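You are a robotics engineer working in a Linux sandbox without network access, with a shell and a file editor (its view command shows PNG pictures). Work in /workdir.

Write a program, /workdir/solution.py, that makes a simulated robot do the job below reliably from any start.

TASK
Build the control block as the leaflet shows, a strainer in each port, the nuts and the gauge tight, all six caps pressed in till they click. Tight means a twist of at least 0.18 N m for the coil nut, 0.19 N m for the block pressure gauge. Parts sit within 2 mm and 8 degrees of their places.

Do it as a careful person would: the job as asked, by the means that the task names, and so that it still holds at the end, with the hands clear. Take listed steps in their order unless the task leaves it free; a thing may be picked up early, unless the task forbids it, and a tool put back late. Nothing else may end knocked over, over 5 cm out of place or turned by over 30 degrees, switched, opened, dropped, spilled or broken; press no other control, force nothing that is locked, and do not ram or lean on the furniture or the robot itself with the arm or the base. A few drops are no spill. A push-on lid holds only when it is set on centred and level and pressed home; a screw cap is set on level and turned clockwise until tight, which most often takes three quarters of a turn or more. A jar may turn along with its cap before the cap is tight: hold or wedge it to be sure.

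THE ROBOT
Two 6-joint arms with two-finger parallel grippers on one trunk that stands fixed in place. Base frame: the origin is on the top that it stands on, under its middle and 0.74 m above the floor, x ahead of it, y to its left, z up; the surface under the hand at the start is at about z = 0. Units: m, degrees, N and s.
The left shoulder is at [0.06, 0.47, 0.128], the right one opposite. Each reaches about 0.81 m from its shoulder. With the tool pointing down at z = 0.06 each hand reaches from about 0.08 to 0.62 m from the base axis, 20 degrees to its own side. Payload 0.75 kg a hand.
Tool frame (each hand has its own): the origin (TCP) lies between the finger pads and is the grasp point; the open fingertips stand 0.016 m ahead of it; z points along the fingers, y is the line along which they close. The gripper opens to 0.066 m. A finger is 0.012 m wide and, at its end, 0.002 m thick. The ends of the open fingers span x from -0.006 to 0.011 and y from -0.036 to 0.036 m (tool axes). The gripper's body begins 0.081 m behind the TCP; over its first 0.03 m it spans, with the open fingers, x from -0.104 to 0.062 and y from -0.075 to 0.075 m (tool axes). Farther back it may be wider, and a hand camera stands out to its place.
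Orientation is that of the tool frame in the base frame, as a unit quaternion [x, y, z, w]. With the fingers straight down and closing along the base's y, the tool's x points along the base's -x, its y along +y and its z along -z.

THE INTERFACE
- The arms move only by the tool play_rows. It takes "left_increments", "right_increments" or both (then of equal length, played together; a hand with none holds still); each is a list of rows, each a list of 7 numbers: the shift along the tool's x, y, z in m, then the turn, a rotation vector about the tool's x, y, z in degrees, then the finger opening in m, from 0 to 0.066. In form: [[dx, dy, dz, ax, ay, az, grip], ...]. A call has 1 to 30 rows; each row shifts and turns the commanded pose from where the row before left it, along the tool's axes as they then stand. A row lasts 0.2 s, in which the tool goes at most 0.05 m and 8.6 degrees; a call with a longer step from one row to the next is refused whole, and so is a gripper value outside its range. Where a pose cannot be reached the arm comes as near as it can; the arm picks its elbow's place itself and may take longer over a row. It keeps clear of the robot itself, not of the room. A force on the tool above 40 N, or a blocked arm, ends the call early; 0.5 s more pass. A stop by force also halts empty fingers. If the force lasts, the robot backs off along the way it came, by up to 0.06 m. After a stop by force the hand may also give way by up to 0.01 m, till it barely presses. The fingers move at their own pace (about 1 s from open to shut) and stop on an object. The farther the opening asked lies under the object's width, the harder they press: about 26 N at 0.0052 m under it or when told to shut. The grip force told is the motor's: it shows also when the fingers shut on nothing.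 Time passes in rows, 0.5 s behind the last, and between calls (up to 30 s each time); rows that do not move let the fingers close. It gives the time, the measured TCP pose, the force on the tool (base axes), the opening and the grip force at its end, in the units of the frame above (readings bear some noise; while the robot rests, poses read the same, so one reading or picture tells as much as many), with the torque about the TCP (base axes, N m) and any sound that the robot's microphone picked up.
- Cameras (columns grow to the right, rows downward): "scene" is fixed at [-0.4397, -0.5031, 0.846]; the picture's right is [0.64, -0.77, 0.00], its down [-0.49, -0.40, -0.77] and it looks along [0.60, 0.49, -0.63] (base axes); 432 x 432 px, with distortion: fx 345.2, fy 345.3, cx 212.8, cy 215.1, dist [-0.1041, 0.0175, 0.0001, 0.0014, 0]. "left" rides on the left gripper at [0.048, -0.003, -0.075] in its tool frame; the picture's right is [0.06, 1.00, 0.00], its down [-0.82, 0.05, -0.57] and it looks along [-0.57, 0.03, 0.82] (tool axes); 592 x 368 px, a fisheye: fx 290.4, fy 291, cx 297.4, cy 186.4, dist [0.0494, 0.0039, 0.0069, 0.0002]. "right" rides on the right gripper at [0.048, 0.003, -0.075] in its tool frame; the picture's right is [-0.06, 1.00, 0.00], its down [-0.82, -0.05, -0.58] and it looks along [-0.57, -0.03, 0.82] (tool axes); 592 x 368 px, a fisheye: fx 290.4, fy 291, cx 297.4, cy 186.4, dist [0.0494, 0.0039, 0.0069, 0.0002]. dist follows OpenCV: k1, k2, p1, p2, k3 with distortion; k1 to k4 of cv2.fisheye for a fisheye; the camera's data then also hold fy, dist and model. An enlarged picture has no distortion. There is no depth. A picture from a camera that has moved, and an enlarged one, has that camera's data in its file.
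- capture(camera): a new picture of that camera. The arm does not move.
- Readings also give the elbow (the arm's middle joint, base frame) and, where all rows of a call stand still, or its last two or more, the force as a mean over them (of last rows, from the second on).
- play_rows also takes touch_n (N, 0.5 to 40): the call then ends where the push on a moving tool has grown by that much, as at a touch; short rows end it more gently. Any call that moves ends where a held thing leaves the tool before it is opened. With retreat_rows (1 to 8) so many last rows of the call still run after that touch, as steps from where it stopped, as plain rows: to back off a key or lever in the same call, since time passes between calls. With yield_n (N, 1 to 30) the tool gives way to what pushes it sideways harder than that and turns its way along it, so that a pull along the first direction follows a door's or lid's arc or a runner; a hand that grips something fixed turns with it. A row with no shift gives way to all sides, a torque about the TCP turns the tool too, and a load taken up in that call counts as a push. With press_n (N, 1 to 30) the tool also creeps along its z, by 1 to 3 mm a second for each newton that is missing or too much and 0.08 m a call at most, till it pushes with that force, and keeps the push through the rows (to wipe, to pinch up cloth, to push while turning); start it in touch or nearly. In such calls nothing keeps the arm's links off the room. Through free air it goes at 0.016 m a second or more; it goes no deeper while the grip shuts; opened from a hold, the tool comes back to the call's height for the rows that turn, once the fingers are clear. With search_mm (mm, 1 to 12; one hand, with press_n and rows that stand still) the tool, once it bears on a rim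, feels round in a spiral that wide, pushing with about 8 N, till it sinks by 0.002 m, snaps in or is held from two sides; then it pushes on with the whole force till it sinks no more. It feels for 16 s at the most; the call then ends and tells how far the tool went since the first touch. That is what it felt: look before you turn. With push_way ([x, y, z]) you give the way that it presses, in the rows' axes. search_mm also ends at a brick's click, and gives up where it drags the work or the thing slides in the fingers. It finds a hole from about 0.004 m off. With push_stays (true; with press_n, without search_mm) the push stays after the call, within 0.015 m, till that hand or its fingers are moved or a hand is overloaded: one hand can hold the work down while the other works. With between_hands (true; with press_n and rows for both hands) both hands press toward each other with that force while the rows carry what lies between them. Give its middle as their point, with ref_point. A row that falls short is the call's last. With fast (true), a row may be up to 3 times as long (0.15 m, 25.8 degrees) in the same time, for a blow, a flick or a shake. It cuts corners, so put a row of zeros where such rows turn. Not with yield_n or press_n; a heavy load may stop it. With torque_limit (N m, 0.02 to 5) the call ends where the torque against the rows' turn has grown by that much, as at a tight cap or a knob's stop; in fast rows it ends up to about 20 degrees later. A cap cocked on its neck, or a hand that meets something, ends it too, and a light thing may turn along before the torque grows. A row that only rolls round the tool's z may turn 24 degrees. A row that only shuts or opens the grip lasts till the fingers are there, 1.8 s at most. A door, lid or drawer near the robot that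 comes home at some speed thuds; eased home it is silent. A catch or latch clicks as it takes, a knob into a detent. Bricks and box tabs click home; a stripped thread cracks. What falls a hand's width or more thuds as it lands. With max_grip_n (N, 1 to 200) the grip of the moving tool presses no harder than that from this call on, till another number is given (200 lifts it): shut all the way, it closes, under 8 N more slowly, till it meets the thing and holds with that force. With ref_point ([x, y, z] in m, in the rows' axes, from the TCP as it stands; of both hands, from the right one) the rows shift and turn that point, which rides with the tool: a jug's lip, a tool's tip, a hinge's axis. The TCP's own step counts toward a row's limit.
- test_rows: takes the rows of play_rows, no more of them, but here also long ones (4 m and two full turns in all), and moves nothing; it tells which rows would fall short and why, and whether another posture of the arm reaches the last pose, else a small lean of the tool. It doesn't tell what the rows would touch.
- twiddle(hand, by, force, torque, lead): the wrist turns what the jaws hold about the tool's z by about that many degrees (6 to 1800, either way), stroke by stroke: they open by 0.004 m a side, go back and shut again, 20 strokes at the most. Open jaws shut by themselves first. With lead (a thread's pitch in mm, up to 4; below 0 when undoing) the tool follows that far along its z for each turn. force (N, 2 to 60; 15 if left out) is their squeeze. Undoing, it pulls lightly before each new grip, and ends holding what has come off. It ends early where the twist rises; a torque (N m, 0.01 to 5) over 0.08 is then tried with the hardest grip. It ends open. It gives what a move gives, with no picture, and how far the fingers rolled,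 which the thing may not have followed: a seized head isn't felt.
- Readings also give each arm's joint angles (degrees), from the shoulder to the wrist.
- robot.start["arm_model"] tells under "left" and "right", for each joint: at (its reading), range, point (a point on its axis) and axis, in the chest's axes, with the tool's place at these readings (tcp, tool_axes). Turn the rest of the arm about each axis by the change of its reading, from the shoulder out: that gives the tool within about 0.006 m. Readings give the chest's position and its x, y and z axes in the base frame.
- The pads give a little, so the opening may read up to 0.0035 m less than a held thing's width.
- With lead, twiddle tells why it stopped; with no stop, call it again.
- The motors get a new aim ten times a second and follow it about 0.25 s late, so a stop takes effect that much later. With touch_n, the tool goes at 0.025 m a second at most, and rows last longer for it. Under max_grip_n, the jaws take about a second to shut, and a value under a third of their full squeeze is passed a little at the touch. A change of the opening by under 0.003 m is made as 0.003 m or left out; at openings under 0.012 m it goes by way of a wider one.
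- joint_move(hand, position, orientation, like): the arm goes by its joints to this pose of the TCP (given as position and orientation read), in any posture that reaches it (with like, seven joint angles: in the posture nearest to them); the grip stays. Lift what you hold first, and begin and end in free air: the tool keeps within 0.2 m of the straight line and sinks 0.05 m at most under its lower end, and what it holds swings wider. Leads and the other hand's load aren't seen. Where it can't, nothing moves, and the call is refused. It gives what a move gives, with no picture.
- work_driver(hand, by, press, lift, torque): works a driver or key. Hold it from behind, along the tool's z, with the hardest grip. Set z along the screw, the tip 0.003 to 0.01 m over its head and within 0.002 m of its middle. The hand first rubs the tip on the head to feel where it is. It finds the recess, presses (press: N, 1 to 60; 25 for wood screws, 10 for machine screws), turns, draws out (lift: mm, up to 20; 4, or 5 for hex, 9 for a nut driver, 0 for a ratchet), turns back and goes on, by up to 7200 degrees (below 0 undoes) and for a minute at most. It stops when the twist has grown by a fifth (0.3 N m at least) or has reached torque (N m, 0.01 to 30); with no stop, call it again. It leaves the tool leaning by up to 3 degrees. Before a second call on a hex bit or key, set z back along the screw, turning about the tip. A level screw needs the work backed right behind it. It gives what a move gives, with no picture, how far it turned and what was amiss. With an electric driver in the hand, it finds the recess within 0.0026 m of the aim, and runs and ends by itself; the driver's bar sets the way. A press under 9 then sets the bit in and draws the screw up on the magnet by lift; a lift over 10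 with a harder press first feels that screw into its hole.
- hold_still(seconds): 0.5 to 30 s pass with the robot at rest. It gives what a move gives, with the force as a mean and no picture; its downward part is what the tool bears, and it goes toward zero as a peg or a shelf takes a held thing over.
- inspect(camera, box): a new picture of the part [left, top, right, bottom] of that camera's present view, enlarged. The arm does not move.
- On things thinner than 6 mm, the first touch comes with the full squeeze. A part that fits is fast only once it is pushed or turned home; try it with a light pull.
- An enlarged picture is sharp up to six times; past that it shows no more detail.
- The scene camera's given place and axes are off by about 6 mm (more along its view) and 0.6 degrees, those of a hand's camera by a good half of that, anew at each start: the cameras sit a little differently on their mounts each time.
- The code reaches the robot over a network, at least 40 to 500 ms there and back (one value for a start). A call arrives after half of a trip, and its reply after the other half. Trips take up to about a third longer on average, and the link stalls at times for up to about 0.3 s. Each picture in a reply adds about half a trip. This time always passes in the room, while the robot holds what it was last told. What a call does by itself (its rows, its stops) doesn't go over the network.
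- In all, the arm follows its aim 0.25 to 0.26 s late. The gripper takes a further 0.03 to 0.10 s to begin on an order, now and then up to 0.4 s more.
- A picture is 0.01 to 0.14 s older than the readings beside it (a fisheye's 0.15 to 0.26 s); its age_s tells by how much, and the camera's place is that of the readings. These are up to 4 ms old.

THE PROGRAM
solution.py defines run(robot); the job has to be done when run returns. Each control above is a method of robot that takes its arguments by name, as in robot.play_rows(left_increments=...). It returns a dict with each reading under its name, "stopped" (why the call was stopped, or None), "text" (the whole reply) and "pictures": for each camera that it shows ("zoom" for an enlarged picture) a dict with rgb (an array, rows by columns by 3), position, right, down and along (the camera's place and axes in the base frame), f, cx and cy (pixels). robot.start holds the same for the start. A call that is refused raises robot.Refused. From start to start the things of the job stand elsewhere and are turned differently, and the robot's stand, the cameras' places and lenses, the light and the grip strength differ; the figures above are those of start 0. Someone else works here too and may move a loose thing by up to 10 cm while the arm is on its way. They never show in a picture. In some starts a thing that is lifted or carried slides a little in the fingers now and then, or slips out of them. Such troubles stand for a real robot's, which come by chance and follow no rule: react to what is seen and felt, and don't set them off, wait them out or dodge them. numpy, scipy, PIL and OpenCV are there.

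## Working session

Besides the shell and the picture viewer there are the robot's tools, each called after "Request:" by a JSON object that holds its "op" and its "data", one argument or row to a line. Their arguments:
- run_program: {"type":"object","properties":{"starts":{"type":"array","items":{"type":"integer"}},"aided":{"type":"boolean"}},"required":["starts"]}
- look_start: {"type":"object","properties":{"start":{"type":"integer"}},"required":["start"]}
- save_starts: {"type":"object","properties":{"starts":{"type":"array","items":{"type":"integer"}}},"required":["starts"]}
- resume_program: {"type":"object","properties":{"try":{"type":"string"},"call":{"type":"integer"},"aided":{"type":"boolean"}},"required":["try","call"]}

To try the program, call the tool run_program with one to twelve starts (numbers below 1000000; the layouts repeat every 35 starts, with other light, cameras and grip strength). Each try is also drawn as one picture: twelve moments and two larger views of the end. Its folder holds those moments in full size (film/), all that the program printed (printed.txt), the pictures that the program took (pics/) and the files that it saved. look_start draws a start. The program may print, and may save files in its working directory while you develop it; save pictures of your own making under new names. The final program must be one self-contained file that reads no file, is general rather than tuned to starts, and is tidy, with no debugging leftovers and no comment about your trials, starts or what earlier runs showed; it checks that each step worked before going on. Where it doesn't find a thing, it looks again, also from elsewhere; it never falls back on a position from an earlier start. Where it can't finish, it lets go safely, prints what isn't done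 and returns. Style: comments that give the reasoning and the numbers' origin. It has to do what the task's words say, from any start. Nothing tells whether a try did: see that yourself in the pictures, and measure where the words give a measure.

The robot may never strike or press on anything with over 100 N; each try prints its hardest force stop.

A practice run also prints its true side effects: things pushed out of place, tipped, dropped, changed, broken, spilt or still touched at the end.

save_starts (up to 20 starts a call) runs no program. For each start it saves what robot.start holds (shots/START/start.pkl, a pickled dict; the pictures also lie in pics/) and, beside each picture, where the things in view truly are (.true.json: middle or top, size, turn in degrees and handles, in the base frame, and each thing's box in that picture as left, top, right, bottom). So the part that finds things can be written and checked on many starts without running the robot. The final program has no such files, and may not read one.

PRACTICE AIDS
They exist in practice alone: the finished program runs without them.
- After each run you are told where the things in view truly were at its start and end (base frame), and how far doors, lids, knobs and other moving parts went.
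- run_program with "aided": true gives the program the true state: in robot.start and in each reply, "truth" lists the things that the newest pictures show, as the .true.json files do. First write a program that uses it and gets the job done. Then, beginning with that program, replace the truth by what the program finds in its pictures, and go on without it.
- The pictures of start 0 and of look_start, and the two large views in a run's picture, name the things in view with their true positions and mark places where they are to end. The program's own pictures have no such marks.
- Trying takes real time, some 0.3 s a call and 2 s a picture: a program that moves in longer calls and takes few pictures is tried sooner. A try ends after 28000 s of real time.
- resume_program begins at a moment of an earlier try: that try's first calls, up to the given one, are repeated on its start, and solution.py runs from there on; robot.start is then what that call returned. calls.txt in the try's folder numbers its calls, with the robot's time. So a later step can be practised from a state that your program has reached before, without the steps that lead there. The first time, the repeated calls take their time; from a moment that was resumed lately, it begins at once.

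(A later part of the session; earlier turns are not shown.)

```bash
cd /workdir; cat dev/src/10_geom.py dev/src/20_vision.py
```

```text
import functools
import itertools
import re

import cv2
import numpy as np
from scipy.ndimage import gaussian_filter1d
from scipy.optimize import linear_sum_assignment
from scipy.sparse.csgraph import dijkstra
from scipy.spatial.transform import Rotation

MM = 0.001
DEG = np.pi / 180
EX, EY, EZ = np.eye(3)
norm = np.linalg.norm


class Setback(Exception):
    """A step did not go as planned; the caller looks again and retries."""


# ---------------------------------------------------------------- poses (4 x 4 matrices, or stacks of them)

def about(axis, angle):
    i, j = (axis + 1) % 3, (axis + 2) % 3
    R = np.zeros(np.shape(angle) + (3, 3))
    R[..., axis, axis] = 1
    R[..., i, i] = R[..., j, j] = np.cos(angle)
    R[..., j, i] = np.sin(angle)
    R[..., i, j] = -R[..., j, i]
    return R


rx, ry, rz = (functools.partial(about, axis) for axis in range(3))


def turn(rotvec):
    return cv2.Rodrigues(np.array(rotvec, float))[0]


def rotvec(R):
    return Rotation.from_matrix(R[:3, :3]).as_rotvec()


def pose(p=(0, 0, 0), R=np.eye(3)):
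    T = np.zeros(np.broadcast_shapes(np.shape(p)[:-1], R.shape[:-2]) + (4, 4))
    T[..., :3, :3], T[..., :3, 3], T[..., 3, 3] = R, p, 1
    return T


def inv(T):
    return pose(-T[:3, 3] @ T[:3, :3], T[:3, :3].T)


def apply(T, X):
    return np.asarray(X) @ T[:3, :3].T + T[:3, 3]


def nudge(x):
    """The pose made of a shift x[:3] and a rotation vector x[3:]."""
    return pose(x[:3], turn(x[3:]))


def offset(A, B):
    """Shift and rotation vector that lead from pose A to pose B, in A's axes."""
    D = inv(A) @ B
    return np.r_[D[:3, 3], rotvec(D)]


def moved(T, shift):
    return pose(T[..., :3, 3] + shift, T[..., :3, :3])


def pivoted(point, motion):
    """The motion, made about `point` instead of the origin."""
    return pose(point) @ motion @ pose(-np.asarray(point))


def unit(v):
    return np.asarray(v) / (norm(v, axis=-1, keepdims=True) + 1e-12)


def angle_between(a, b):
    return np.arccos(np.clip(unit(a) @ unit(b), -1, 1))


def swing(a, b):
    """The shortest rotation that takes direction a to direction b."""
    return turn(unit(np.cross(a, b)) * angle_between(a, b))


def heading(v):
    return np.arctan2(v[..., 1], v[..., 0])


def wrap(a):
    return (a + np.pi) % (2 * np.pi) - np.pi


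def downward(yaw, lean=0.0):
    """Fingers down; the camera looks towards `yaw`, and `lean` tips the fingers that way too."""
    return rz(yaw) @ ry(np.pi - lean)


# ---------------------------------------------------------------- arm kinematics
# Link lengths and joint ranges are those of robot.start["arm_model"]. The ranges keep a margin,
# and keep the elbow and the wrist from stretching out straight.

SIDE = {"left": -1.0, "right": 1.0}
UPPER_ARM, UPPER_ARM_BEND, FOREARM, HAND = 0.30592, 11.248 * DEG, 0.29986, 0.19972
JOINT_LOW = np.array([-170, -100, 19, -110, 12, -171]) * DEG
JOINT_HIGH = np.array([170, 68, 174, 110, 123, 171]) * DEG


def shoulder(hand):
    return np.array([0.06, -0.47 * SIDE[hand], 0.128])


def links(hand, q):
    """Elbow, wrist and tool pose for the joint angles q."""
    q = np.asarray(q).T
    waist = rz(q[0])
    elbow = shoulder(hand) + (waist @ ry(q[1] + UPPER_ARM_BEND))[..., 2] * UPPER_ARM
    fore = waist @ ry(q[1] + q[2])
    wrist = elbow + fore[..., 2] * FOREARM
    R = fore @ rz(q[3]) @ ry(q[4]) @ rz(q[5])
    return elbow, wrist, pose(wrist + R[..., 2] * HAND, R)


def forward(hand, q):
    return links(hand, q)[2]


def jacobian(hand, q, point=(0, 0, 0)):
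    """How the tool's `point` moves with each joint."""
    X = forward(hand, q + np.eye(7, 6, -1) * 1e-5) @ np.r_[point, 1]
    return (X[1:, :3] - X[0, :3]).T / 1e-5


def inverse(hand, T):
    """Joint angles (elbow up) for a tool pose; a stretched arm if it is out of reach."""
    w = T[..., :3, 3] - T[..., :3, 2] * HAND - shoulder(hand)
    bend = np.arccos(np.clip(((w * w).sum(-1) - UPPER_ARM ** 2 - FOREARM ** 2) / (2 * UPPER_ARM * FOREARM), -1, 1))
    lift = (np.arctan2(norm(w[..., :2], axis=-1), w[..., 2])
            - np.arctan2(FOREARM * np.sin(bend), UPPER_ARM + FOREARM * np.cos(bend)))
    M = ry(-lift - bend) @ rz(-heading(w)) @ T[..., :3, :3]
    return np.stack([heading(w), lift - UPPER_ARM_BEND, bend + UPPER_ARM_BEND, heading(M[..., 2]),
                     np.arccos(np.clip(M[..., 2, 2], -1, 1)), np.arctan2(M[..., 2, 1], -M[..., 2, 0])], -1)
# ---------------------------------------------------------------- fitting outlines to pictures

# Weights of red, green and blue that make a picture's brightness, and its contrast to blue.
BRIGHT, WARM = np.full(3, 1 / 3), np.array([1.0, 0.0, -1.0])


class View:
    """An enlarged (pinhole) picture of a hand camera with the readings that belong to it."""

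    def __init__(self, picture, arm):
        self.arm, self.q = arm, arm.q.copy()
        self.f, self.centre = picture["f"], np.array([picture["cx"], picture["cy"]])
        self.told = inv(arm.reading) @ camera_pose(picture)
        self.rgb = cv2.GaussianBlur(np.asarray(picture["rgb"], np.uint8), (0, 0), 0.6)
        self.size = len(self.rgb)
        self.hidden = self.fingers = self.cover(finger_corners(arm.width, arm.mount_doubt), self.in_tool)

    @property
    def in_tool(self):
        return self.arm.mount @ self.told

    @property
    def camera(self):
        return self.arm.tool_at(self.q) @ self.in_tool

    def pixels(self, Y):
        return Y[..., :2] / Y[..., 2:] * self.f + self.centre

    def on_level(self, uv, z):
        """Where the rays through pixels meet the level z, and their depth there."""
        camera, uv = self.camera, np.asarray(uv)
        ray = np.concatenate([(uv - self.centre) / self.f, np.ones_like(uv[..., :1])], -1) @ camera[:3, :3].T
        depth = (z - camera[2, 3]) / np.minimum(ray[..., 2], -1e-6)
        return camera[:3, 3] + depth[..., None] * ray, depth

    def cover(self, lumps, camera):
        """The pixels that convex lumps (each given by its corners) cover, seen from `camera`."""
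        mask, near, seen_from = np.zeros((self.size, self.size), np.uint8), 4 * MM, inv(camera)
        for corners in lumps:
            Y = apply(seen_from, corners)
            a, b = Y[Y[:, 2] > near][:, None], Y[Y[:, 2] <= near]
            if len(a):
                cut = a + (b - a) * (a[..., 2:] - near) / (a[..., 2:] - b[:, 2:])
                uv = self.pixels(np.r_[a[:, 0], cut.reshape(-1, 3)])
                cv2.fillConvexPoly(mask, cv2.convexHull(np.round(uv * 4).astype(np.int32)), 1, cv2.LINE_8, 2)
        return mask

    def covered(self, lumps, camera=None):
        """The pixels that the fingers, their load or the lumps cover, with a border for what is not exact."""
        if self.arm.load:
            lumps = lumps + [apply(self.arm.tool, lump) for lump in self.arm.load.lumps()]
        mask = self.fingers | self.cover(lumps, self.camera if camera is None else camera)
        return cv2.dilate(mask, np.ones((5, 5), np.uint8))


def camera_pose(picture):
    u, _, vt = np.linalg.svd(np.stack([picture["right"], picture["down"], picture["along"]], 1))
    return pose(picture["position"], u @ vt)


def finger_corners(width, grow):
    """The two wedge-shaped fingers in the tool frame, as measured in the hand cameras' pictures."""
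    return [[(x * (half + grow), side * (width / 2 + y), z)
             for z, half, inner, outer in ((0.016 + grow, 0.005, 0.0, 0.003), (-0.045, 0.027, 0.006, 0.027))
             for x in (-1, 1) for y in (inner - grow, outer + grow)] for side in (-1, 1)]


class Outline:
    """Points on a thing's edges with their tangent, outward side, colour weights and polarity."""

    def __init__(self):
        self.pieces = []

    def add(self, points, along, outward, tint, sign):
        count = len(points)
        self.pieces.append((points, np.broadcast_to(along, (count, 3)), np.broadcast_to(outward, (count, 3)),
                            np.broadcast_to(tint, (count, 3)), np.full(count, sign)))

    def circle(self, centre, radius, count, tint=BRIGHT, sign=0, slope=0.0):
        a = (np.arange(count) + 0.5) * 2 * np.pi / count
        out = np.stack([np.cos(a), np.sin(a), 0 * a], 1)
        self.add(np.asarray(centre) + radius * out, np.cross(EZ, out),
                 out * np.cos(slope) + EZ * np.sin(slope), tint, sign)

    def line(self, a, b, outward, count, tint=BRIGHT, sign=0):
        a, b = np.array(a, float), np.array(b, float)
        self.add(a + (np.arange(count)[:, None] + 0.5) / count * (b - a), unit(b - a), outward, tint, sign)

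    def flanks(self, eye, foot, radius, height, count, tint=BRIGHT, sign=0):
        """The two lines where an upright cylinder's side turns away from the eye."""
        d = (eye - foot)[:2]
        if norm(d) > radius * 1.05:
            for side in (-1, 1):
                out = rz(heading(d) + side * np.arccos(radius / norm(d)))[:, 0]
                self.line(foot + out * radius, foot + out * radius + EZ * height, out, count, tint, sign)

    def arrays(self):
        return [np.concatenate(column) for column in zip(*self.pieces)]


def behind_box(eye, X, low, high):
    d = X - eye
    d = np.where(np.abs(d) < 1e-9, 1e-9, d)
    t0, t1 = (np.array(low) - eye) / d, (np.array(high) - eye) / d
    return np.maximum(np.minimum(t0, t1).max(1), 0) < np.minimum(np.maximum(t0, t1).min(1), 1)


def behind_cylinder(eye, X, centre, radius, z0, z1):
    d = X - eye
    dz = np.where(np.abs(d[:, 2]) < 1e-9, 1e-9, d[:, 2])
    ta, tb = (z0 - eye[2]) / dz, (z1 - eye[2]) / dz
    first, last = np.maximum(np.minimum(ta, tb), 0), np.minimum(np.maximum(ta, tb), 1)
    e = eye[:2] - np.array(centre[:2])
    t = np.clip(-(d[:, :2] @ e) / ((d[:, :2] ** 2).sum(1) + 1e-12), first, last)
    return (first < last) & (norm(e + t[:, None] * d[:, :2], axis=1) < radius)


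def edge_candidates(view, uv, normal, tint, sign, reach):
    """Offsets (px) and strengths of the three best edges across each outline point."""
    s = np.arange(-reach - 3, reach + 3.01, 0.5, dtype=np.float32)
    sideways = normal[:, ::-1] * [-1, 1]
    profile = 0
    for k in (-1.5, 0, 1.5):
        at = (uv[:, None] + s[:, None] * normal[:, None] + k * sideways[:, None]).astype(np.float32)
        profile = profile + cv2.remap(view.rgb, at, None, cv2.INTER_LINEAR, borderMode=cv2.BORDER_REPLICATE) / 3
    profile = (profile * tint[:, None]).sum(2)
    drop = -2 * gaussian_filter1d(profile, 1.4, axis=1, order=1)
    drop = np.where(sign[:, None] == 0, np.abs(drop), drop * sign[:, None])
    a, b, c = drop[:, 5:-7], drop[:, 6:-6], drop[:, 7:-5]
    peak = np.where((b > a) & (b >= c) & (b > 2.0), b, 0)
    best = np.argsort(-peak, 1)[:, :3]
    a, b, c, peak = (np.take_along_axis(m, best, 1) for m in (a, b, c, peak))
    return s[6:-6][best] + 0.25 * (a - c) / np.minimum(a - 2 * b + c, -1e-6) * (peak > 0), peak


def visible_outline(view, outline, T):
    X, along, outward, tint, sign = outline(inv(T)[:3, 3])
    ahead = apply(T, X)[:, 2] > 0.02
    X, along, outward, tint, sign = (a[ahead] for a in (X, along, outward, tint, sign))
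    uv = view.pixels(apply(T, X))
    normal = unit(view.pixels(apply(T, X + 1e-4 * along)) - uv)[:, ::-1] * [1, -1]
    normal *= np.sign(((view.pixels(apply(T, X + 1e-4 * outward)) - uv) * normal).sum(1))[:, None]
    at = np.clip(uv, 0, view.size - 1).astype(int)
    seen = (uv > 5).all(1) & (uv < view.size - 6).all(1) & (view.hidden[at[:, 1], at[:, 0]] == 0)
    return X[seen], uv[seen], normal[seen], tint[seen], sign[seen]


class Fit:
    """Moves a model until its outline lies on the picture's edges.

    placing(x) is the model's pose in the camera's frame and `spread` the doubt in each number of
    x. The search across the outline narrows through `reaches` (px). `share` is the part of the
    outline that ends within a pixel of an edge, `information` the weight of the result.
    """

    def __init__(self, view, outline, placing, spread, reaches, slack=1.0):
        spread = np.asarray(spread, float)
        self.x, self.count, self.share, self.score = np.zeros(len(spread)), 0, 0.0, 0.0
        for reach in reaches:
            self.T = placing(self.x)
            X, uv, normal, tint, sign = visible_outline(view, outline, self.T)
            if len(X) < 8:
                return
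            found, strength = edge_candidates(view, uv, normal, tint, sign, reach)
            J = np.array([((view.pixels(apply(placing(self.x + d), X)) - uv) * normal).sum(1) / 1e-5
                          for d in np.eye(len(spread)) * 1e-5]).T
            trust = strength / (strength + 8) * np.sqrt(strength / (strength.max(1, keepdims=True) + 1e-6))
            step = np.zeros(len(spread))
            for sigma in np.geomspace(reach / 1.5, max(reach / 5, 0.45 * slack), 6):
                w = trust * np.exp(-0.5 * ((found - (J @ step)[:, None]) / sigma) ** 2)
                w /= (w.sum(1, keepdims=True) + 0.1) * 4 * sigma ** 2
                self.information = J.T @ (J * w.sum(1)[:, None])
                step = np.linalg.solve(self.information + np.diag(spread ** -2),
                                       J.T @ (w * found).sum(1) - self.x / spread ** 2)
            self.x = self.x + step
        self.T = placing(self.x)
        gap = np.where(strength > 3, np.abs(found - (J @ step)[:, None]), 99).min(1) / slack
        self.count, self.share = int((gap < 1).sum()), float((gap < 1).mean())
        self.score = float(np.exp(-gap ** 2).mean())


# ---------------------------------------------------------------- the block
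# Measured in hand-camera pictures; origin under the body's middle, x from the ports to the rail.

BLOCK_TOP, STEM_TOP = 0.056, 0.127
PORTS = [np.array([-0.036, -0.0024 + 0.065 * k, BLOCK_TOP]) for k in (1, 0, -1)]
STEMS = [np.array([0.0252, 0.0302 + 0.065 * k, BLOCK_TOP]) for k in (1, 0, -1)]
GAUGE_HOLE = np.array([0.025, -0.102, BLOCK_TOP])
HOLES = np.array(PORTS + [GAUGE_HOLE])


def block_outline(eye):
    edges, chamfer = Outline(), 1.1 * MM
    for port in PORTS:
        edges.circle(port, 0.0072, 24, BRIGHT, -1)
    edges.circle(GAUGE_HOLE, 0.00645, 24, BRIGHT, -1)
    for stem in STEMS:
        edges.circle((*stem[:2], STEM_TOP), 0.00645, 16, BRIGHT, 1)
        edges.flanks(eye, stem + EZ * 0.012, 0.0065, 0.039, 8)
    for axis, side in itertools.product((0, 1), (-1, 1)):
        out, along, count = side * np.eye(3)[axis], np.eye(3)[1 - axis], (50, 20)[axis]
        half, length = (0.055, 0.135)[axis], (0.129, 0.049)[axis]
        beyond = (eye @ out - half) / (eye[2] - BLOCK_TOP)
        middle = (out * (half - chamfer) + EZ * BLOCK_TOP if beyond < -1
                  else out * half + EZ * (BLOCK_TOP - chamfer if beyond < 0 else 0.012))
        edges.line(middle - along * length, middle + along * length, out, count, WARM, 1)
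        half, length = (0.0649, 0.1598)[axis], (0.156, 0.061)[axis]
        middle = out * half + EZ * (0.012 if eye @ out < half else 0)
        edges.line(middle - along * length, middle + along * length, out, count, BRIGHT, -1)
    for x, y in itertools.product((-0.054, 0.054), (-0.149, 0.149)):
        edges.circle((x, y, 0.012), 0.0075, 12, BRIGHT, 1)
    if eye[0] < 0.036:
        edges.line((0.0461, -0.059, BLOCK_TOP), (0.0461, 0.1247, BLOCK_TOP), -EX, 30, BRIGHT, -1)
    columns = edges.arrays()
    X = columns[0] + unit(eye - columns[0]) * 0.003
    hidden = (behind_box(eye, X, (-0.0535, -0.1335, 0), (0.0535, 0.1335, BLOCK_TOP - 0.0002))
              | behind_box(eye, X, (0.0464, -0.06, 0), (0.05, 0.126, 0.079)))
    for stem in STEMS:
        hidden |= behind_cylinder(eye, X, stem, 0.0062, 0, STEM_TOP - 0.0003)
        hidden |= behind_cylinder(eye, X, stem, 0.015, 0, BLOCK_TOP + 0.007)
    return [column[~hidden] for column in columns]


def fit_block(view, guess, shift, tilt, reaches):
    """Fits the block, starting from its pose `guess` in the camera's frame."""
    pivot = pose((0, 0, 0.15))
    rest = inv(pivot) @ guess
    fit = Fit(view, block_outline, lambda x: pivot @ nudge(x) @ rest, [shift] * 3 + [tilt] * 3, reaches)
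    fit.pivot = pivot
    return fit


def search_block(view):
    """Finds the block without a prior: any two dark ellipses may be two of its four holes."""
    bright = view.rgb.mean(2).astype(np.uint8)
    dark = bright < 0.45 * cv2.morphologyEx(bright, cv2.MORPH_CLOSE, np.ones((61, 61), np.uint8))
    holes = []
    for contour in cv2.findContours(dark.astype(np.uint8), cv2.RETR_LIST, cv2.CHAIN_APPROX_NONE)[0]:
        if len(contour) >= 16:
            uv, (short, long), _ = cv2.fitEllipse(contour)
            place, depth = view.on_level(uv, BLOCK_TOP)
            if (short > 4 and abs(cv2.contourArea(contour) / (np.pi * short * long / 4) - 1) < 0.06
                    and 0.008 < np.sqrt(short * long) * depth / view.f < 0.02):
                holes.append(place)
    guesses = []
    for (a, b), (m, n) in itertools.product(itertools.combinations(holes, 2), itertools.permutations(HOLES, 2)):
        yaw = wrap(heading(b - a) - heading(n - m))
        if abs(norm(a - b) / norm(m - n) - 1) < 0.12 and abs(yaw) < 40 * DEG:  # the ports face the robot
            T = pose((a + b) / 2 - rz(yaw) @ (m + n) / 2, rz(yaw))
            gaps = norm(apply(T, HOLES)[:, None] - holes, axis=2).min(1)
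            guesses.append((np.minimum(gaps, 0.02).sum(), T))
    best = None
    for _, T in sorted(guesses, key=lambda guess: guess[0])[:12]:
        fit = fit_block(view, inv(view.camera) @ T, 0.02, 0.06, (14, 10, 6, 3, 2))
        if best is None or fit.count > best.count:
            best = fit
        if best.share > 0.8 and best.count > 120:
            break
    return best if best is not None and best.share > 0.65 and best.count > 100 else None


class Calibration:
    """Explains all sightings of the block by its place and by errors in each arm.

    The task tells that a hand lies some millimetres and 2 to 6 degrees from its reading, and that
    a camera is a little off its mount. An offset in each joint, of the camera and of the arm's
    base account for that to about 0.2 mm; ARM_SPREAD is how large these are expected to be.
    """
    ARM_SPREAD = np.r_[np.array([1, 1, 1.5, 3, 3, 3]) * DEG, [3.5 * MM] * 3, [0.35 * DEG] * 3,
                       [5 * MM, 5 * MM, 2.5 * MM], [0.45 * DEG] * 2]
    NOISE = np.diag(np.r_[[0.15 * MM] * 3, [0.04 * DEG] * 3] ** 2)
    FOOT = 0.7 * MM  # the origin of the block's outline lies that far over the table

    def __init__(self, arms):
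        self.arms, self.sightings, self.block = arms, [], None
        self.x = np.zeros(3 + len(self.ARM_SPREAD) * len(arms))

    def add(self, view, fit):
        doubt = np.linalg.inv(fit.information + np.eye(6)) + self.NOISE
        self.sightings.append((view.arm, view.q, view.told @ fit.pivot,
                               inv(fit.T) @ fit.pivot, np.linalg.cholesky(np.linalg.inv(doubt)).T))
        if self.block is None:
            block = view.camera @ fit.T
            self.x[:3] = *block[:2, 3], heading(block[:, 0])
        errors = norm(self.solve()[-6 * len(self.sightings):].reshape(-1, 6), axis=1)
        if errors.max() > 12:  # far beyond the noise: that outline was fitted wrongly
            del self.sightings[errors.argmax()]
            self.solve()

    def solve(self):
        for _ in range(4):
            misfit = self.misfit(self.x)
            J = np.array([self.misfit(self.x + d) - misfit for d in np.eye(len(self.x)) * 1e-6]).T / 1e-6
            step = np.linalg.lstsq(J, -misfit, rcond=None)[0]
            self.x = self.x + step
            if np.abs(step).max() < 0.003:
                break
        return self.misfit(self.x)

    def misfit(self, x):
        """Hands the errors x to the arms and returns how badly they fit the priors and sightings."""
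        self.block, errors = pose((*x[:2], self.FOOT), rz(x[2])), x[3:].reshape(len(self.arms), -1)
        for arm, error in zip(self.arms, errors):
            arm.offsets, arm.mount = error[:6], pivoted(arm.lens[:3, 3], nudge(error[6:12]))
            arm.base = pivoted(shoulder(arm.hand) * (1, 1, 0), nudge(np.r_[error[12:], 0]))
        rows = [(errors / self.ARM_SPREAD).ravel()]
        for arm, q, told, seen, weight in self.sightings:
            D = inv(self.block @ seen) @ arm.tool_at(q) @ arm.mount @ told
            rows.append(weight @ np.r_[D[:3, 3], cv2.Rodrigues(D[:3, :3])[0].ravel()])
        return np.concatenate(rows)
```

```bash
cd /workdir; cat dev/src/25_parts.py dev/src/30_arm.py
```

```text
# ---------------------------------------------------------------- the parts
# Sizes (mm) were measured in close hand-camera pictures. A part's frame has its origin in the
# middle of its foot and z along its axis, the way up in which it is fitted.

RAY_STEPS = np.r_[0.5, 1, 1.7, 2.5, np.arange(3.5, 14, 1.5), np.arange(15, 66, 3)] * MM


class Shape:
    """What all parts have in common.

    `tint` weighs red, green and blue so as to set the part off from the blue table and the grey
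    block, `turns` are the ways it can rest (upright first), `lumps` its convex pieces and
    `holds` the ways to take it: closing axis, width, pad point, and the least and the most
    degrees by which the hand is swung round that axis, from above.
    """
    reversible, wobbly = False, None  # whether both ends are alike; a rest in which it is not to be set down

    def __init__(self, name, colour, tint, turns, lumps, holds, polarity=1):
        self.name, self.colour, self.tint, self.polarity = name, colour, np.array(tint), polarity
        self.lumps, self.holds, self.corners = lumps, holds, np.concatenate(lumps)
        self.low, self.high = self.corners.min(0), self.corners.max(0)
        self.middle, self.span = (self.low + self.high) / 2, norm(self.high - self.low) / 2
        self.rests = [pose(-EZ * (self.corners @ R[2]).min() - R @ self.middle * (1, 1, 0), R) for R in turns]

    def outline(self, eye):
        """The edges seen from `eye`; those against the background use the part's tint."""
        X, along, outward, tint, sign = self.edges(eye).arrays()
        ray = unit(eye - X)
        sunk = np.where(self.inside(X), 4 * MM, 0)[:, None, None]  # the gauge's hub lies under its rim
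        seen = ~self.inside(X[:, None] + (RAY_STEPS[:, None] + sunk) * ray[:, None]).any(1)
        X, along, outward, tint, sign, ray = (a[seen] for a in (X, along, outward, tint, sign, ray))
        aside = unit(np.cross(ray, along))
        aside *= np.sign((aside * outward).sum(1))[:, None] * 0.25 * MM
        rim = ~self.inside((X + aside)[:, None] - RAY_STEPS[:, None] * ray[:, None]).any(1) & (sign == 0)
        return X, along, outward, np.where(rim[:, None], self.tint, tint), np.where(rim, self.polarity, sign)

    def spins(self, rest):
        """Whether the part looks the same however it is turned about the vertical."""
        return self.round and abs(self.rests[rest][2, 2]) > 0.99

    def fit(self, view, placing, spread, reaches):
        return Fit(view, self.outline, placing, spread, reaches, slack=1.5)


class Turned(Shape):
    """A round part: its (radius, height) profile, further (radius, height, polarity) circles,
    the holds across it (height, least and most swing) and the tilts (degrees) at which it can lie."""
    round = True

    def __init__(self, name, colour, tint, profile, circles, across, tilts, polarity=1):
        self.profile = np.array(profile) * MM
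        self.circles = [(r * MM, z * MM, sign) for r, z, sign in circles]
        self.radius, self.height = self.profile.max(0)
        r, z = self.profile.T
        self.levels = z + np.arange(len(z)) * 1e-7
        ring = np.array([rz(a)[:, 0] for a in np.arange(24) * 15 * DEG])
        pieces = np.split(self.profile, np.flatnonzero(np.diff(z) == 0) + 1)
        lumps = [np.concatenate([ring * radius + EZ * level for radius, level in piece]) for piece in pieces]
        holds = [(EY, 2 * np.interp(level * MM, self.levels, r), EZ * level * MM, *swings) for level, *swings in across]
        holds.append((EZ, self.height, EZ * self.height / 2, 0, 0))
        self.reversible, self.flip = np.allclose(r, r[::-1]), pose(EZ * self.height, rx(np.pi))
        super().__init__(name, colour, tint, [ry(tilt * DEG) for tilt in (0, *tilts)], lumps, holds, polarity)

    def inside(self, X):
        radius = np.interp(X[..., 2], self.levels, self.profile[:, 0])
        return (norm(X[..., :2], axis=-1) < radius - 1e-4) & (X[..., 2] > 5e-5) & (X[..., 2] < self.height - 5e-5)

    def edges(self, eye):
        edges = Outline()
        chain = np.r_[[(0, 0)], self.profile, [(0, self.height)]]
        steps = unit(np.diff(chain, axis=0))
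        for (r, z), before, after in zip(self.profile, steps, steps[1:]):
            if before[0] * after[1] > before[1] * after[0]:  # hollow corners show no clear edge
                edges.circle((0, 0, z), r, int(20 + 1.5 * r / MM), slope=heading((before + after)[::-1] * [1, -1]))
        for (r0, z0), (r1, z1) in zip(self.profile, self.profile[1:]):
            if r0 == r1 and z1 - z0 > 3 * MM:
                edges.flanks(eye, EZ * z0, r0, z1 - z0, int((z1 - z0) / (1.5 * MM)))
        for r, z, sign in self.circles:
            edges.circle((0, 0, z), r, int(10 + 2.5 * r / MM), BRIGHT, sign)
        return edges


class Coil(Shape):
    """The coil: a body round the bore and a terminal block on its -x side."""
    round, wobbly = False, 2  # on the terminal's end
    # middle x, half length, half width, corner radius, bottom, top
    BLOCKS = np.array([(0, 20, 18, 4.5, 0, 44), (-31, 12, 11.5, 2.5, 0, 28)]) * MM
    SOCKET = np.array([-31.5, 0, 28]) * MM
    BEVEL = 0.6 * MM

    def __init__(self):
        lumps = [np.array([(x + a * (length - c), b * (width - d), z) for a in (-1, 1) for b in (-1, 1)
                           for c, d in ((0, r / 2), (r / 2, 0)) for z in (z0, z1)])
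                 for x, length, width, r, z0, z1 in self.BLOCKS]
        turns = [ry(a * DEG) for a in (0, 90, -90, 180)] + [rx(a * DEG) for a in (90, -90)]
        holds = [(EY, 0.036, EZ * 0.030, 0, 135), (EY, 0.036, EZ * 0.014, 90, 180), (EX, 0.040, EZ * 0.037, 0, 30),
                 (EZ, 0.044, EZ * 0.022, 0, 180)]
        super().__init__("coil", "black", -BRIGHT, turns, lumps, holds)

    def inside(self, X):
        found = False
        for x, length, width, r, z0, z1 in self.BLOCKS:
            d = norm(np.maximum(np.abs(X[..., :2] - (x, 0)) - (length - r, width - r), 0), axis=-1) - r
            e = np.abs(X[..., 2] - (z0 + z1) / 2) - (z1 - z0) / 2
            found = found | ((d < -1e-4) & (e < -1e-4) & (d + e < -self.BEVEL - 1e-4))
        return found

    def edges(self, eye):
        edges = Outline()
        for x, length, width, r, z0, z1 in self.BLOCKS:
            for out, along, half, span in ((EX, EY, length, width), (EY, EX, width, length)):
                for side, (z, up), (a, b) in itertools.product((-1, 1), ((z0, -1), (z1, 1)), ((1, 0), (0, 1))):
                    middle = EX * x + side * out * (half - a * self.BEVEL) + EZ * (z - up * b * self.BEVEL)
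                    edges.line(middle - along * (span - r), middle + along * (span - r),
                               side * out * (1 + b) + EZ * up * (1 + a), int(span / (2 * MM)))
            for a, b in itertools.product((-1, 1), (-1, 1)):
                edges.flanks(eye, np.array([x + a * (length - r), b * (width - r), z0 + MM]), r, z1 - z0 - 2 * MM, 10)
        for z in (0, 0.044):
            edges.circle((0, 0, z), 0.0069, 30, BRIGHT, -1)
        edges.circle(self.SOCKET, 0.0073, 30, BRIGHT, 1)
        return edges


STRAINER = Turned("strainer", "metal", WARM, [(6.3, 0), (6.9, 0.6), (6.9, 21.4), (6.3, 22)],
                  [(4.9, 22, 0), (4.9, 0, 0)], [(18, 0, 90), (11, 80, 90)], [90])
PORT_CAP = Turned("port cap", "red", (1, -1, 0),
                  [(5.8, 0), (7, 1.2), (7, 8), (13, 8), (13, 10.5), (10, 10.5), (10, 23), (9, 24)],
                  [], [(18.5, 0, 70), (3.5, 120, 180)], [48.6, 103.5, 180])
GAUGE = Turned("gauge", "metal", (1, 0, -0.5),
               [(5.3, 0), (6.1, 0.8), (6.1, 17.2), (8, 17.2), (8, 27), (23.4, 27), (24.3, 27.9), (24.3, 47.4),
                (24.3, 50), (23.8, 50.5)], [(22.2, 50.5, 0), (1.8, 48.8, -1)], [(41, 0, 180)], [56, 90, 180],
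               polarity=0)
SPACER = Turned("spacer", "green", (-0.7, 1.4, -0.7), [(13.6, 0), (14, 0.4), (14, 8.6), (13.6, 9)],
                [(7.7, 9, 0), (7.7, 0, 0)], [(6, 0, 90)], [90])
COIL = Coil()
NUT = Turned("nut", "metal", WARM, [(12.6, 0), (13.2, 0.6), (13.2, 13.4), (12.6, 14)],
             [(6.8, 14, 0), (6.8, 0, 0)], [(7, 0, 90)], [90])
TERMINAL_CAP = Turned("terminal cap", "yellow", (0.4, 0.4, -0.8),
                      [(5.8, 0), (7, 1.2), (7, 8), (9.5, 8), (9.5, 22.6), (8.1, 24)],
                      [], [(17, 0, 135), (13, 135, 180)], [90, 180])
SHAPES = [STRAINER, PORT_CAP, GAUGE, SPACER, COIL, NUT, TERMINAL_CAP]
# ---------------------------------------------------------------- one arm

OPEN = 0.066
PAD = np.array([0, 0, 0.012])  # the tapered fingers touch near their ends, this far ahead of the TCP
WIDE_VIEW = (126, 0, 466, 340)  # the part of a hand camera's picture that the gripper's body leaves free


class Arm:
    """Moves one arm to true poses. `q`, `reading` and `aim` are in the robot's own, uncorrected terms."""

    # Friction and weight make each joint stop short of its aim, so the aim has to lie this far beyond
    # it on the way down (first row) and up. SAG adds to that for each metre that the arm stands out
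    # from the joint. These are measured values to start from; hop() keeps them up.
    LAG = np.array([[-0.3, 0.32, -0.3, 0, -0.07, -0.28], [0.3, 0.33, 0.15, 0, -0.05, 0.28]]) * DEG
    SAG = np.array([[0, -4.7, -2.2, 0, 0, 0], [0, -1.6, -0.9, 0, 0, 0]]) * DEG
    FINE = np.array([0.05, 0.1, 0.1, 0.1, 0.15, 0.4]) * DEG  # a joint that moves less has no clear way
    STIFFNESS = np.array([43, 265, 227, 78, 37, 10.4])  # N m per radian that a joint is held off its aim

    def __init__(self, robot, hand):
        self.robot, self.hand, self.lag = robot, hand, self.LAG.copy()
        self.offsets, self.base, self.mount, self.mount_doubt = np.zeros(6), np.eye(4), np.eye(4), 5 * MM
        self.load = None  # the part in the fingers, with its pose in the tool frame
        self.berth = 0.126  # test_rows lets the hand come about this near to the arm's own foot
        self.sounds = []
        self.read(robot.start)
        self.aim, self.grip = self.reading, OPEN
        picture = robot.start["pictures"][hand]
        self.lens = inv(self.reading) @ camera_pose(picture)
        self.focal, self.centre = picture["f"], np.array([picture["cx"], picture["cy"]])
        self.frame = np.array(picture["rgb"].shape[1::-1])

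    def read(self, reply):
        def get(name):
            return reply[f"{self.hand}_{name}"]
        self.reading = pose(get("position"), Rotation.from_quat(get("orientation")).as_matrix())
        self.angles, self.width = get("joint angles"), get("gripper_width")
        # The quaternion and the joint angles are both rounded to about 0.1 degrees; the position is finer.
        side, q = SIDE[self.hand], inverse(self.hand, self.reading)
        J = 10 * jacobian(self.hand, q)
        self.q = q + np.linalg.solve(1.3 * np.eye(6) + J.T @ J, np.delete(self.angles, 2) * (side, 1, 1, side, 1, side) * DEG - q)
        self.twist = -np.array(get("wrist_torque")) @ self.reading[:3, 2]  # against a clockwise turn
        self.sounds += [line for line in reply.get("text", "").splitlines() if "heard" in line]

    def tool_at(self, q):
        return self.base @ forward(self.hand, q + self.offsets)

    @property
    def tool(self):
        return self.tool_at(self.q)

    def joints_for(self, T):
        return inverse(self.hand, inv(self.base) @ T) - self.offsets

    def allows(self, q):
        return ((q > JOINT_LOW) & (q < JOINT_HIGH)).all(-1) & (q[..., 2] + self.offsets[2] > JOINT_LOW[2])

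    def look(self, point=None, radius=0.06):
        """A wide view, or one that is enlarged to show `radius` around a point."""
        box = WIDE_VIEW
        if point is not None:
            Y = apply(inv(self.tool @ self.mount @ self.lens), point)
            half = np.clip(self.focal * radius / norm(Y), 60, 170)
            middle = self.centre + self.focal * angle_between(Y, EZ) * unit(Y[:2])  # a fisheye maps angles
            middle = np.clip(middle, half, self.frame - half)
            box = np.r_[middle - half, middle + half]
        picture = self.robot.inspect(camera=self.hand, box=[int(edge) for edge in box])["pictures"]["zoom"]
        return View(picture, self)

    def send(self, rows, **options):
        """Plays rows; returns why the robot stopped early, if it did."""
        try:
            reply = self.robot.play_rows(**{f"{self.hand}_increments": rows}, **options)
        except self.robot.Refused as refusal:
            return f"refused: {refusal}"
        self.read(reply)
        return reply["stopped"]

    def play(self, aims):
        for first in range(0, len(aims), 30):
            rows = []
            for aim in aims[first:first + 30]:
                step = offset(self.aim, aim)
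                rows.append([*map(float, step[:3]), *map(float, step[3:] / DEG), self.grip])
                self.aim = aim
            stopped = self.send(rows)
            if stopped:
                self.sync()
                raise Setback(stopped)

    def set_grip(self, width):
        self.grip = float(np.clip(width, 0, OPEN))
        self.play([self.aim])

    def holding(self):
        """Whether there is still something between the fingers."""
        self.send([[0.0] * 7])
        return self.width > 0.005

    def snapped(self):
        """Whether a cap was heard to snap in, and not to pop out again."""
        return re.findall("snap|pop", " ".join(self.sounds))[-1:] == ["snap"]

    def admits(self, T):
        """Whether the robot's own check lets the tool go straight to T."""
        step = offset(self.aim, forward(self.hand, self.lagged(self.joints_for(T), 0)))
        row = [*map(float, step[:3]), *map(float, step[3:] / DEG), self.grip]
        return "robot's body" not in self.robot.test_rows(**{f"{self.hand}_increments": [row]})["text"]

    def by_joints(self, aim):
        """A joint move to the aim; returns why the robot stopped early, if it did."""
        reply = self.robot.joint_move(hand=self.hand, position=aim[:3, 3].tolist(), like=self.angles,
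                                      orientation=Rotation.from_matrix(aim[:3, :3]).as_quat().tolist())
        self.aim = aim
        self.read(reply)
        return reply["stopped"]

    def sync(self):
        """Makes the robot's commanded pose known again after a stop."""
        try:
            self.by_joints(forward(self.hand, self.lagged(self.q, 0)))
        except self.robot.Refused:
            self.aim = self.reading  # a stop leaves it at the measured pose

    def lagged(self, target, way):
        """The joint aim that brings the joints to `target` when they come from the side `way`."""
        forearm = FOREARM * np.sin(target[1] + target[2])
        lag = self.lag + self.SAG * (0, UPPER_ARM * np.sin(target[1] + UPPER_ARM_BEND) + forearm, forearm, 0, 0, 0)
        return target + lag.mean(0) + (lag[1] - lag[0]) / 2 * way

    def steps(self, waypoints, stride=0.035):
        """Aims along straight joint-space legs, each within a row's limits, easing in and out."""
        path = np.array([inverse(self.hand, self.aim), *waypoints])
        path[:, 2] = np.maximum(path[:, 2], UPPER_ARM_BEND + 4 * DEG)
        fine = np.concatenate([np.linspace(a, b, 12)[:-1] for a, b in zip(path, path[1:])] + [path[-1:]])
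        tools = forward(self.hand, fine)
        cost = [offset(a, b) for a, b in zip(tools, tools[1:])]
        cost = np.r_[0, np.cumsum([max(norm(c[:3]) / stride, norm(c[3:]) / (7 * DEG)) + 1e-9 for c in cost])]
        marks = np.linspace(0, cost[-1], int(np.ceil(cost[-1])) + 1)
        if len(marks) > 2:
            marks = np.sort(np.r_[marks, marks[1] / 3, marks[-1] - marks[1] / 3])
        aims = list(forward(self.hand, np.transpose([np.interp(marks[1:], cost, column) for column in fine.T])))
        return aims + aims[-1:]

    def follow(self, waypoints):
        path = [self.q, *waypoints]
        self.play(self.steps([self.lagged(b, np.clip((b - a) / DEG, -1, 1)) for a, b in zip(path, path[1:])]))

    def glide(self, T, step=0.012):
        """Moves the tool along a straight line to T."""
        start = self.tool
        count = int(np.ceil(norm(T[:3, 3] - start[:3, 3]) / step + 1e-9))
        way = np.clip((self.joints_for(T) - self.q) / self.FINE, -1, 1)
        line = [self.joints_for(start @ nudge(offset(start, T) * k / count)) for k in range(1, count + 1)]
        self.play(self.steps([self.lagged(q, way) for q in line], step * 1.01))

    def rise(self, height):
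        """Lifts the tool straight up, as far towards `height` as the arm reaches."""
        heights = np.linspace(height, 0, 10)
        self.glide(moved(self.tool, EZ * heights[self.allows(self.joints_for(
            moved(self.tool, EZ * heights[:, None]))).argmax()]))

    def hop(self, T, free=True):
        """A short move to T by the joints, which lands twice as closely as rows do.

        If it ends in free air, the lag is learnt from it: mostly from what exceeds the usual scatter.
        """
        target = self.joints_for(T)
        way = np.clip((target - self.q) / self.FINE, -1, 1)
        try:
            stopped = self.by_joints(forward(self.hand, self.lagged(target, way)))
        except self.robot.Refused:
            return self.glide(T)
        if stopped:
            self.sync()
            raise Setback(stopped)
        record('hop', self.hand, target, way, self.lagged(target, way), self.q, free, self.load and self.load.shape.name)  #D
        if free:
            short = np.clip(target - self.q, -0.7 * DEG, 0.7 * DEG)
            short = 0.8 * short - 0.6 * np.clip(short, -0.25 * DEG, 0.25 * DEG)
            self.lag += short * (1, 1, 1, 0.5, 0.5, 0.5) * np.array([way == -1, way == 1])
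            self.lag = np.clip(self.lag, self.LAG - DEG, self.LAG + DEG)

    def settle(self, T, tolerance, rise, point=PAD, tries=6):
        """Comes down to T, again and again till the readings put the tool's `point` where T would.

        Small corrections get lost in the joints' friction, while a fresh way down lands within about
        0.4 mm sideways. Returns what is still missing.
        """
        for n in range(tries):
            if n or (self.tool - T)[2, 3] < 3 * MM:
                self.hop(moved(T, EZ * 7 * MM))
            self.hop(T)
            miss, ease = apply(T, point) - apply(self.tool, point), 1 + 0.15 * n
            if norm(miss[:2]) < tolerance * ease and abs(miss[2]) < rise * ease:
                break
        self.tries = n + 1  #D
        if norm(miss[:2]) > 2.5 * MM or abs(miss[2]) > 5 * MM:
            raise Setback("the hand does not get to its place")
        return miss

    def push(self, forces, point):
        """Bears down at the tool's `point` with one of the forces after the other, till something snaps.

        Each joint's aim is set off by as much as its share of the load bends it. An aim that merely
        lies lower would tilt the soft arm and push aslant.
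        """
        rest = self.q
        bend = -jacobian(self.hand, rest + self.offsets, point)[2] / self.STIFFNESS
        way = np.clip(5 * bend / self.FINE, -1, 1)
        start = apply(self.tool, point)  #D
        for force in forces:
            if self.snapped():
                break
            self.play(self.steps([self.lagged(rest, way) + force * bend], 0.004))
            note('push', force, apply(self.tool, point) - start, np.round((self.q - rest) / DEG, 1).tolist(), STATE['reply'][self.hand + '_wrist_force'], self.sounds)  #D
        self.play(self.steps([self.lagged(self.q, way)], 0.01))  # eases off without pulling

    def roll(self, by, step=22 * DEG, **options):
        """Turns the last joint alone, clockwise as seen from behind; returns why it stopped early."""
        count = int(abs(by) / step) + 1
        stopped = self.send([[0, 0, 0, 0, 0, float(by / count / DEG), self.grip]] * count, **options)
        self.aim = self.aim @ pose(R=rz(by))
        if stopped:
            self.sync()
        return stopped
```

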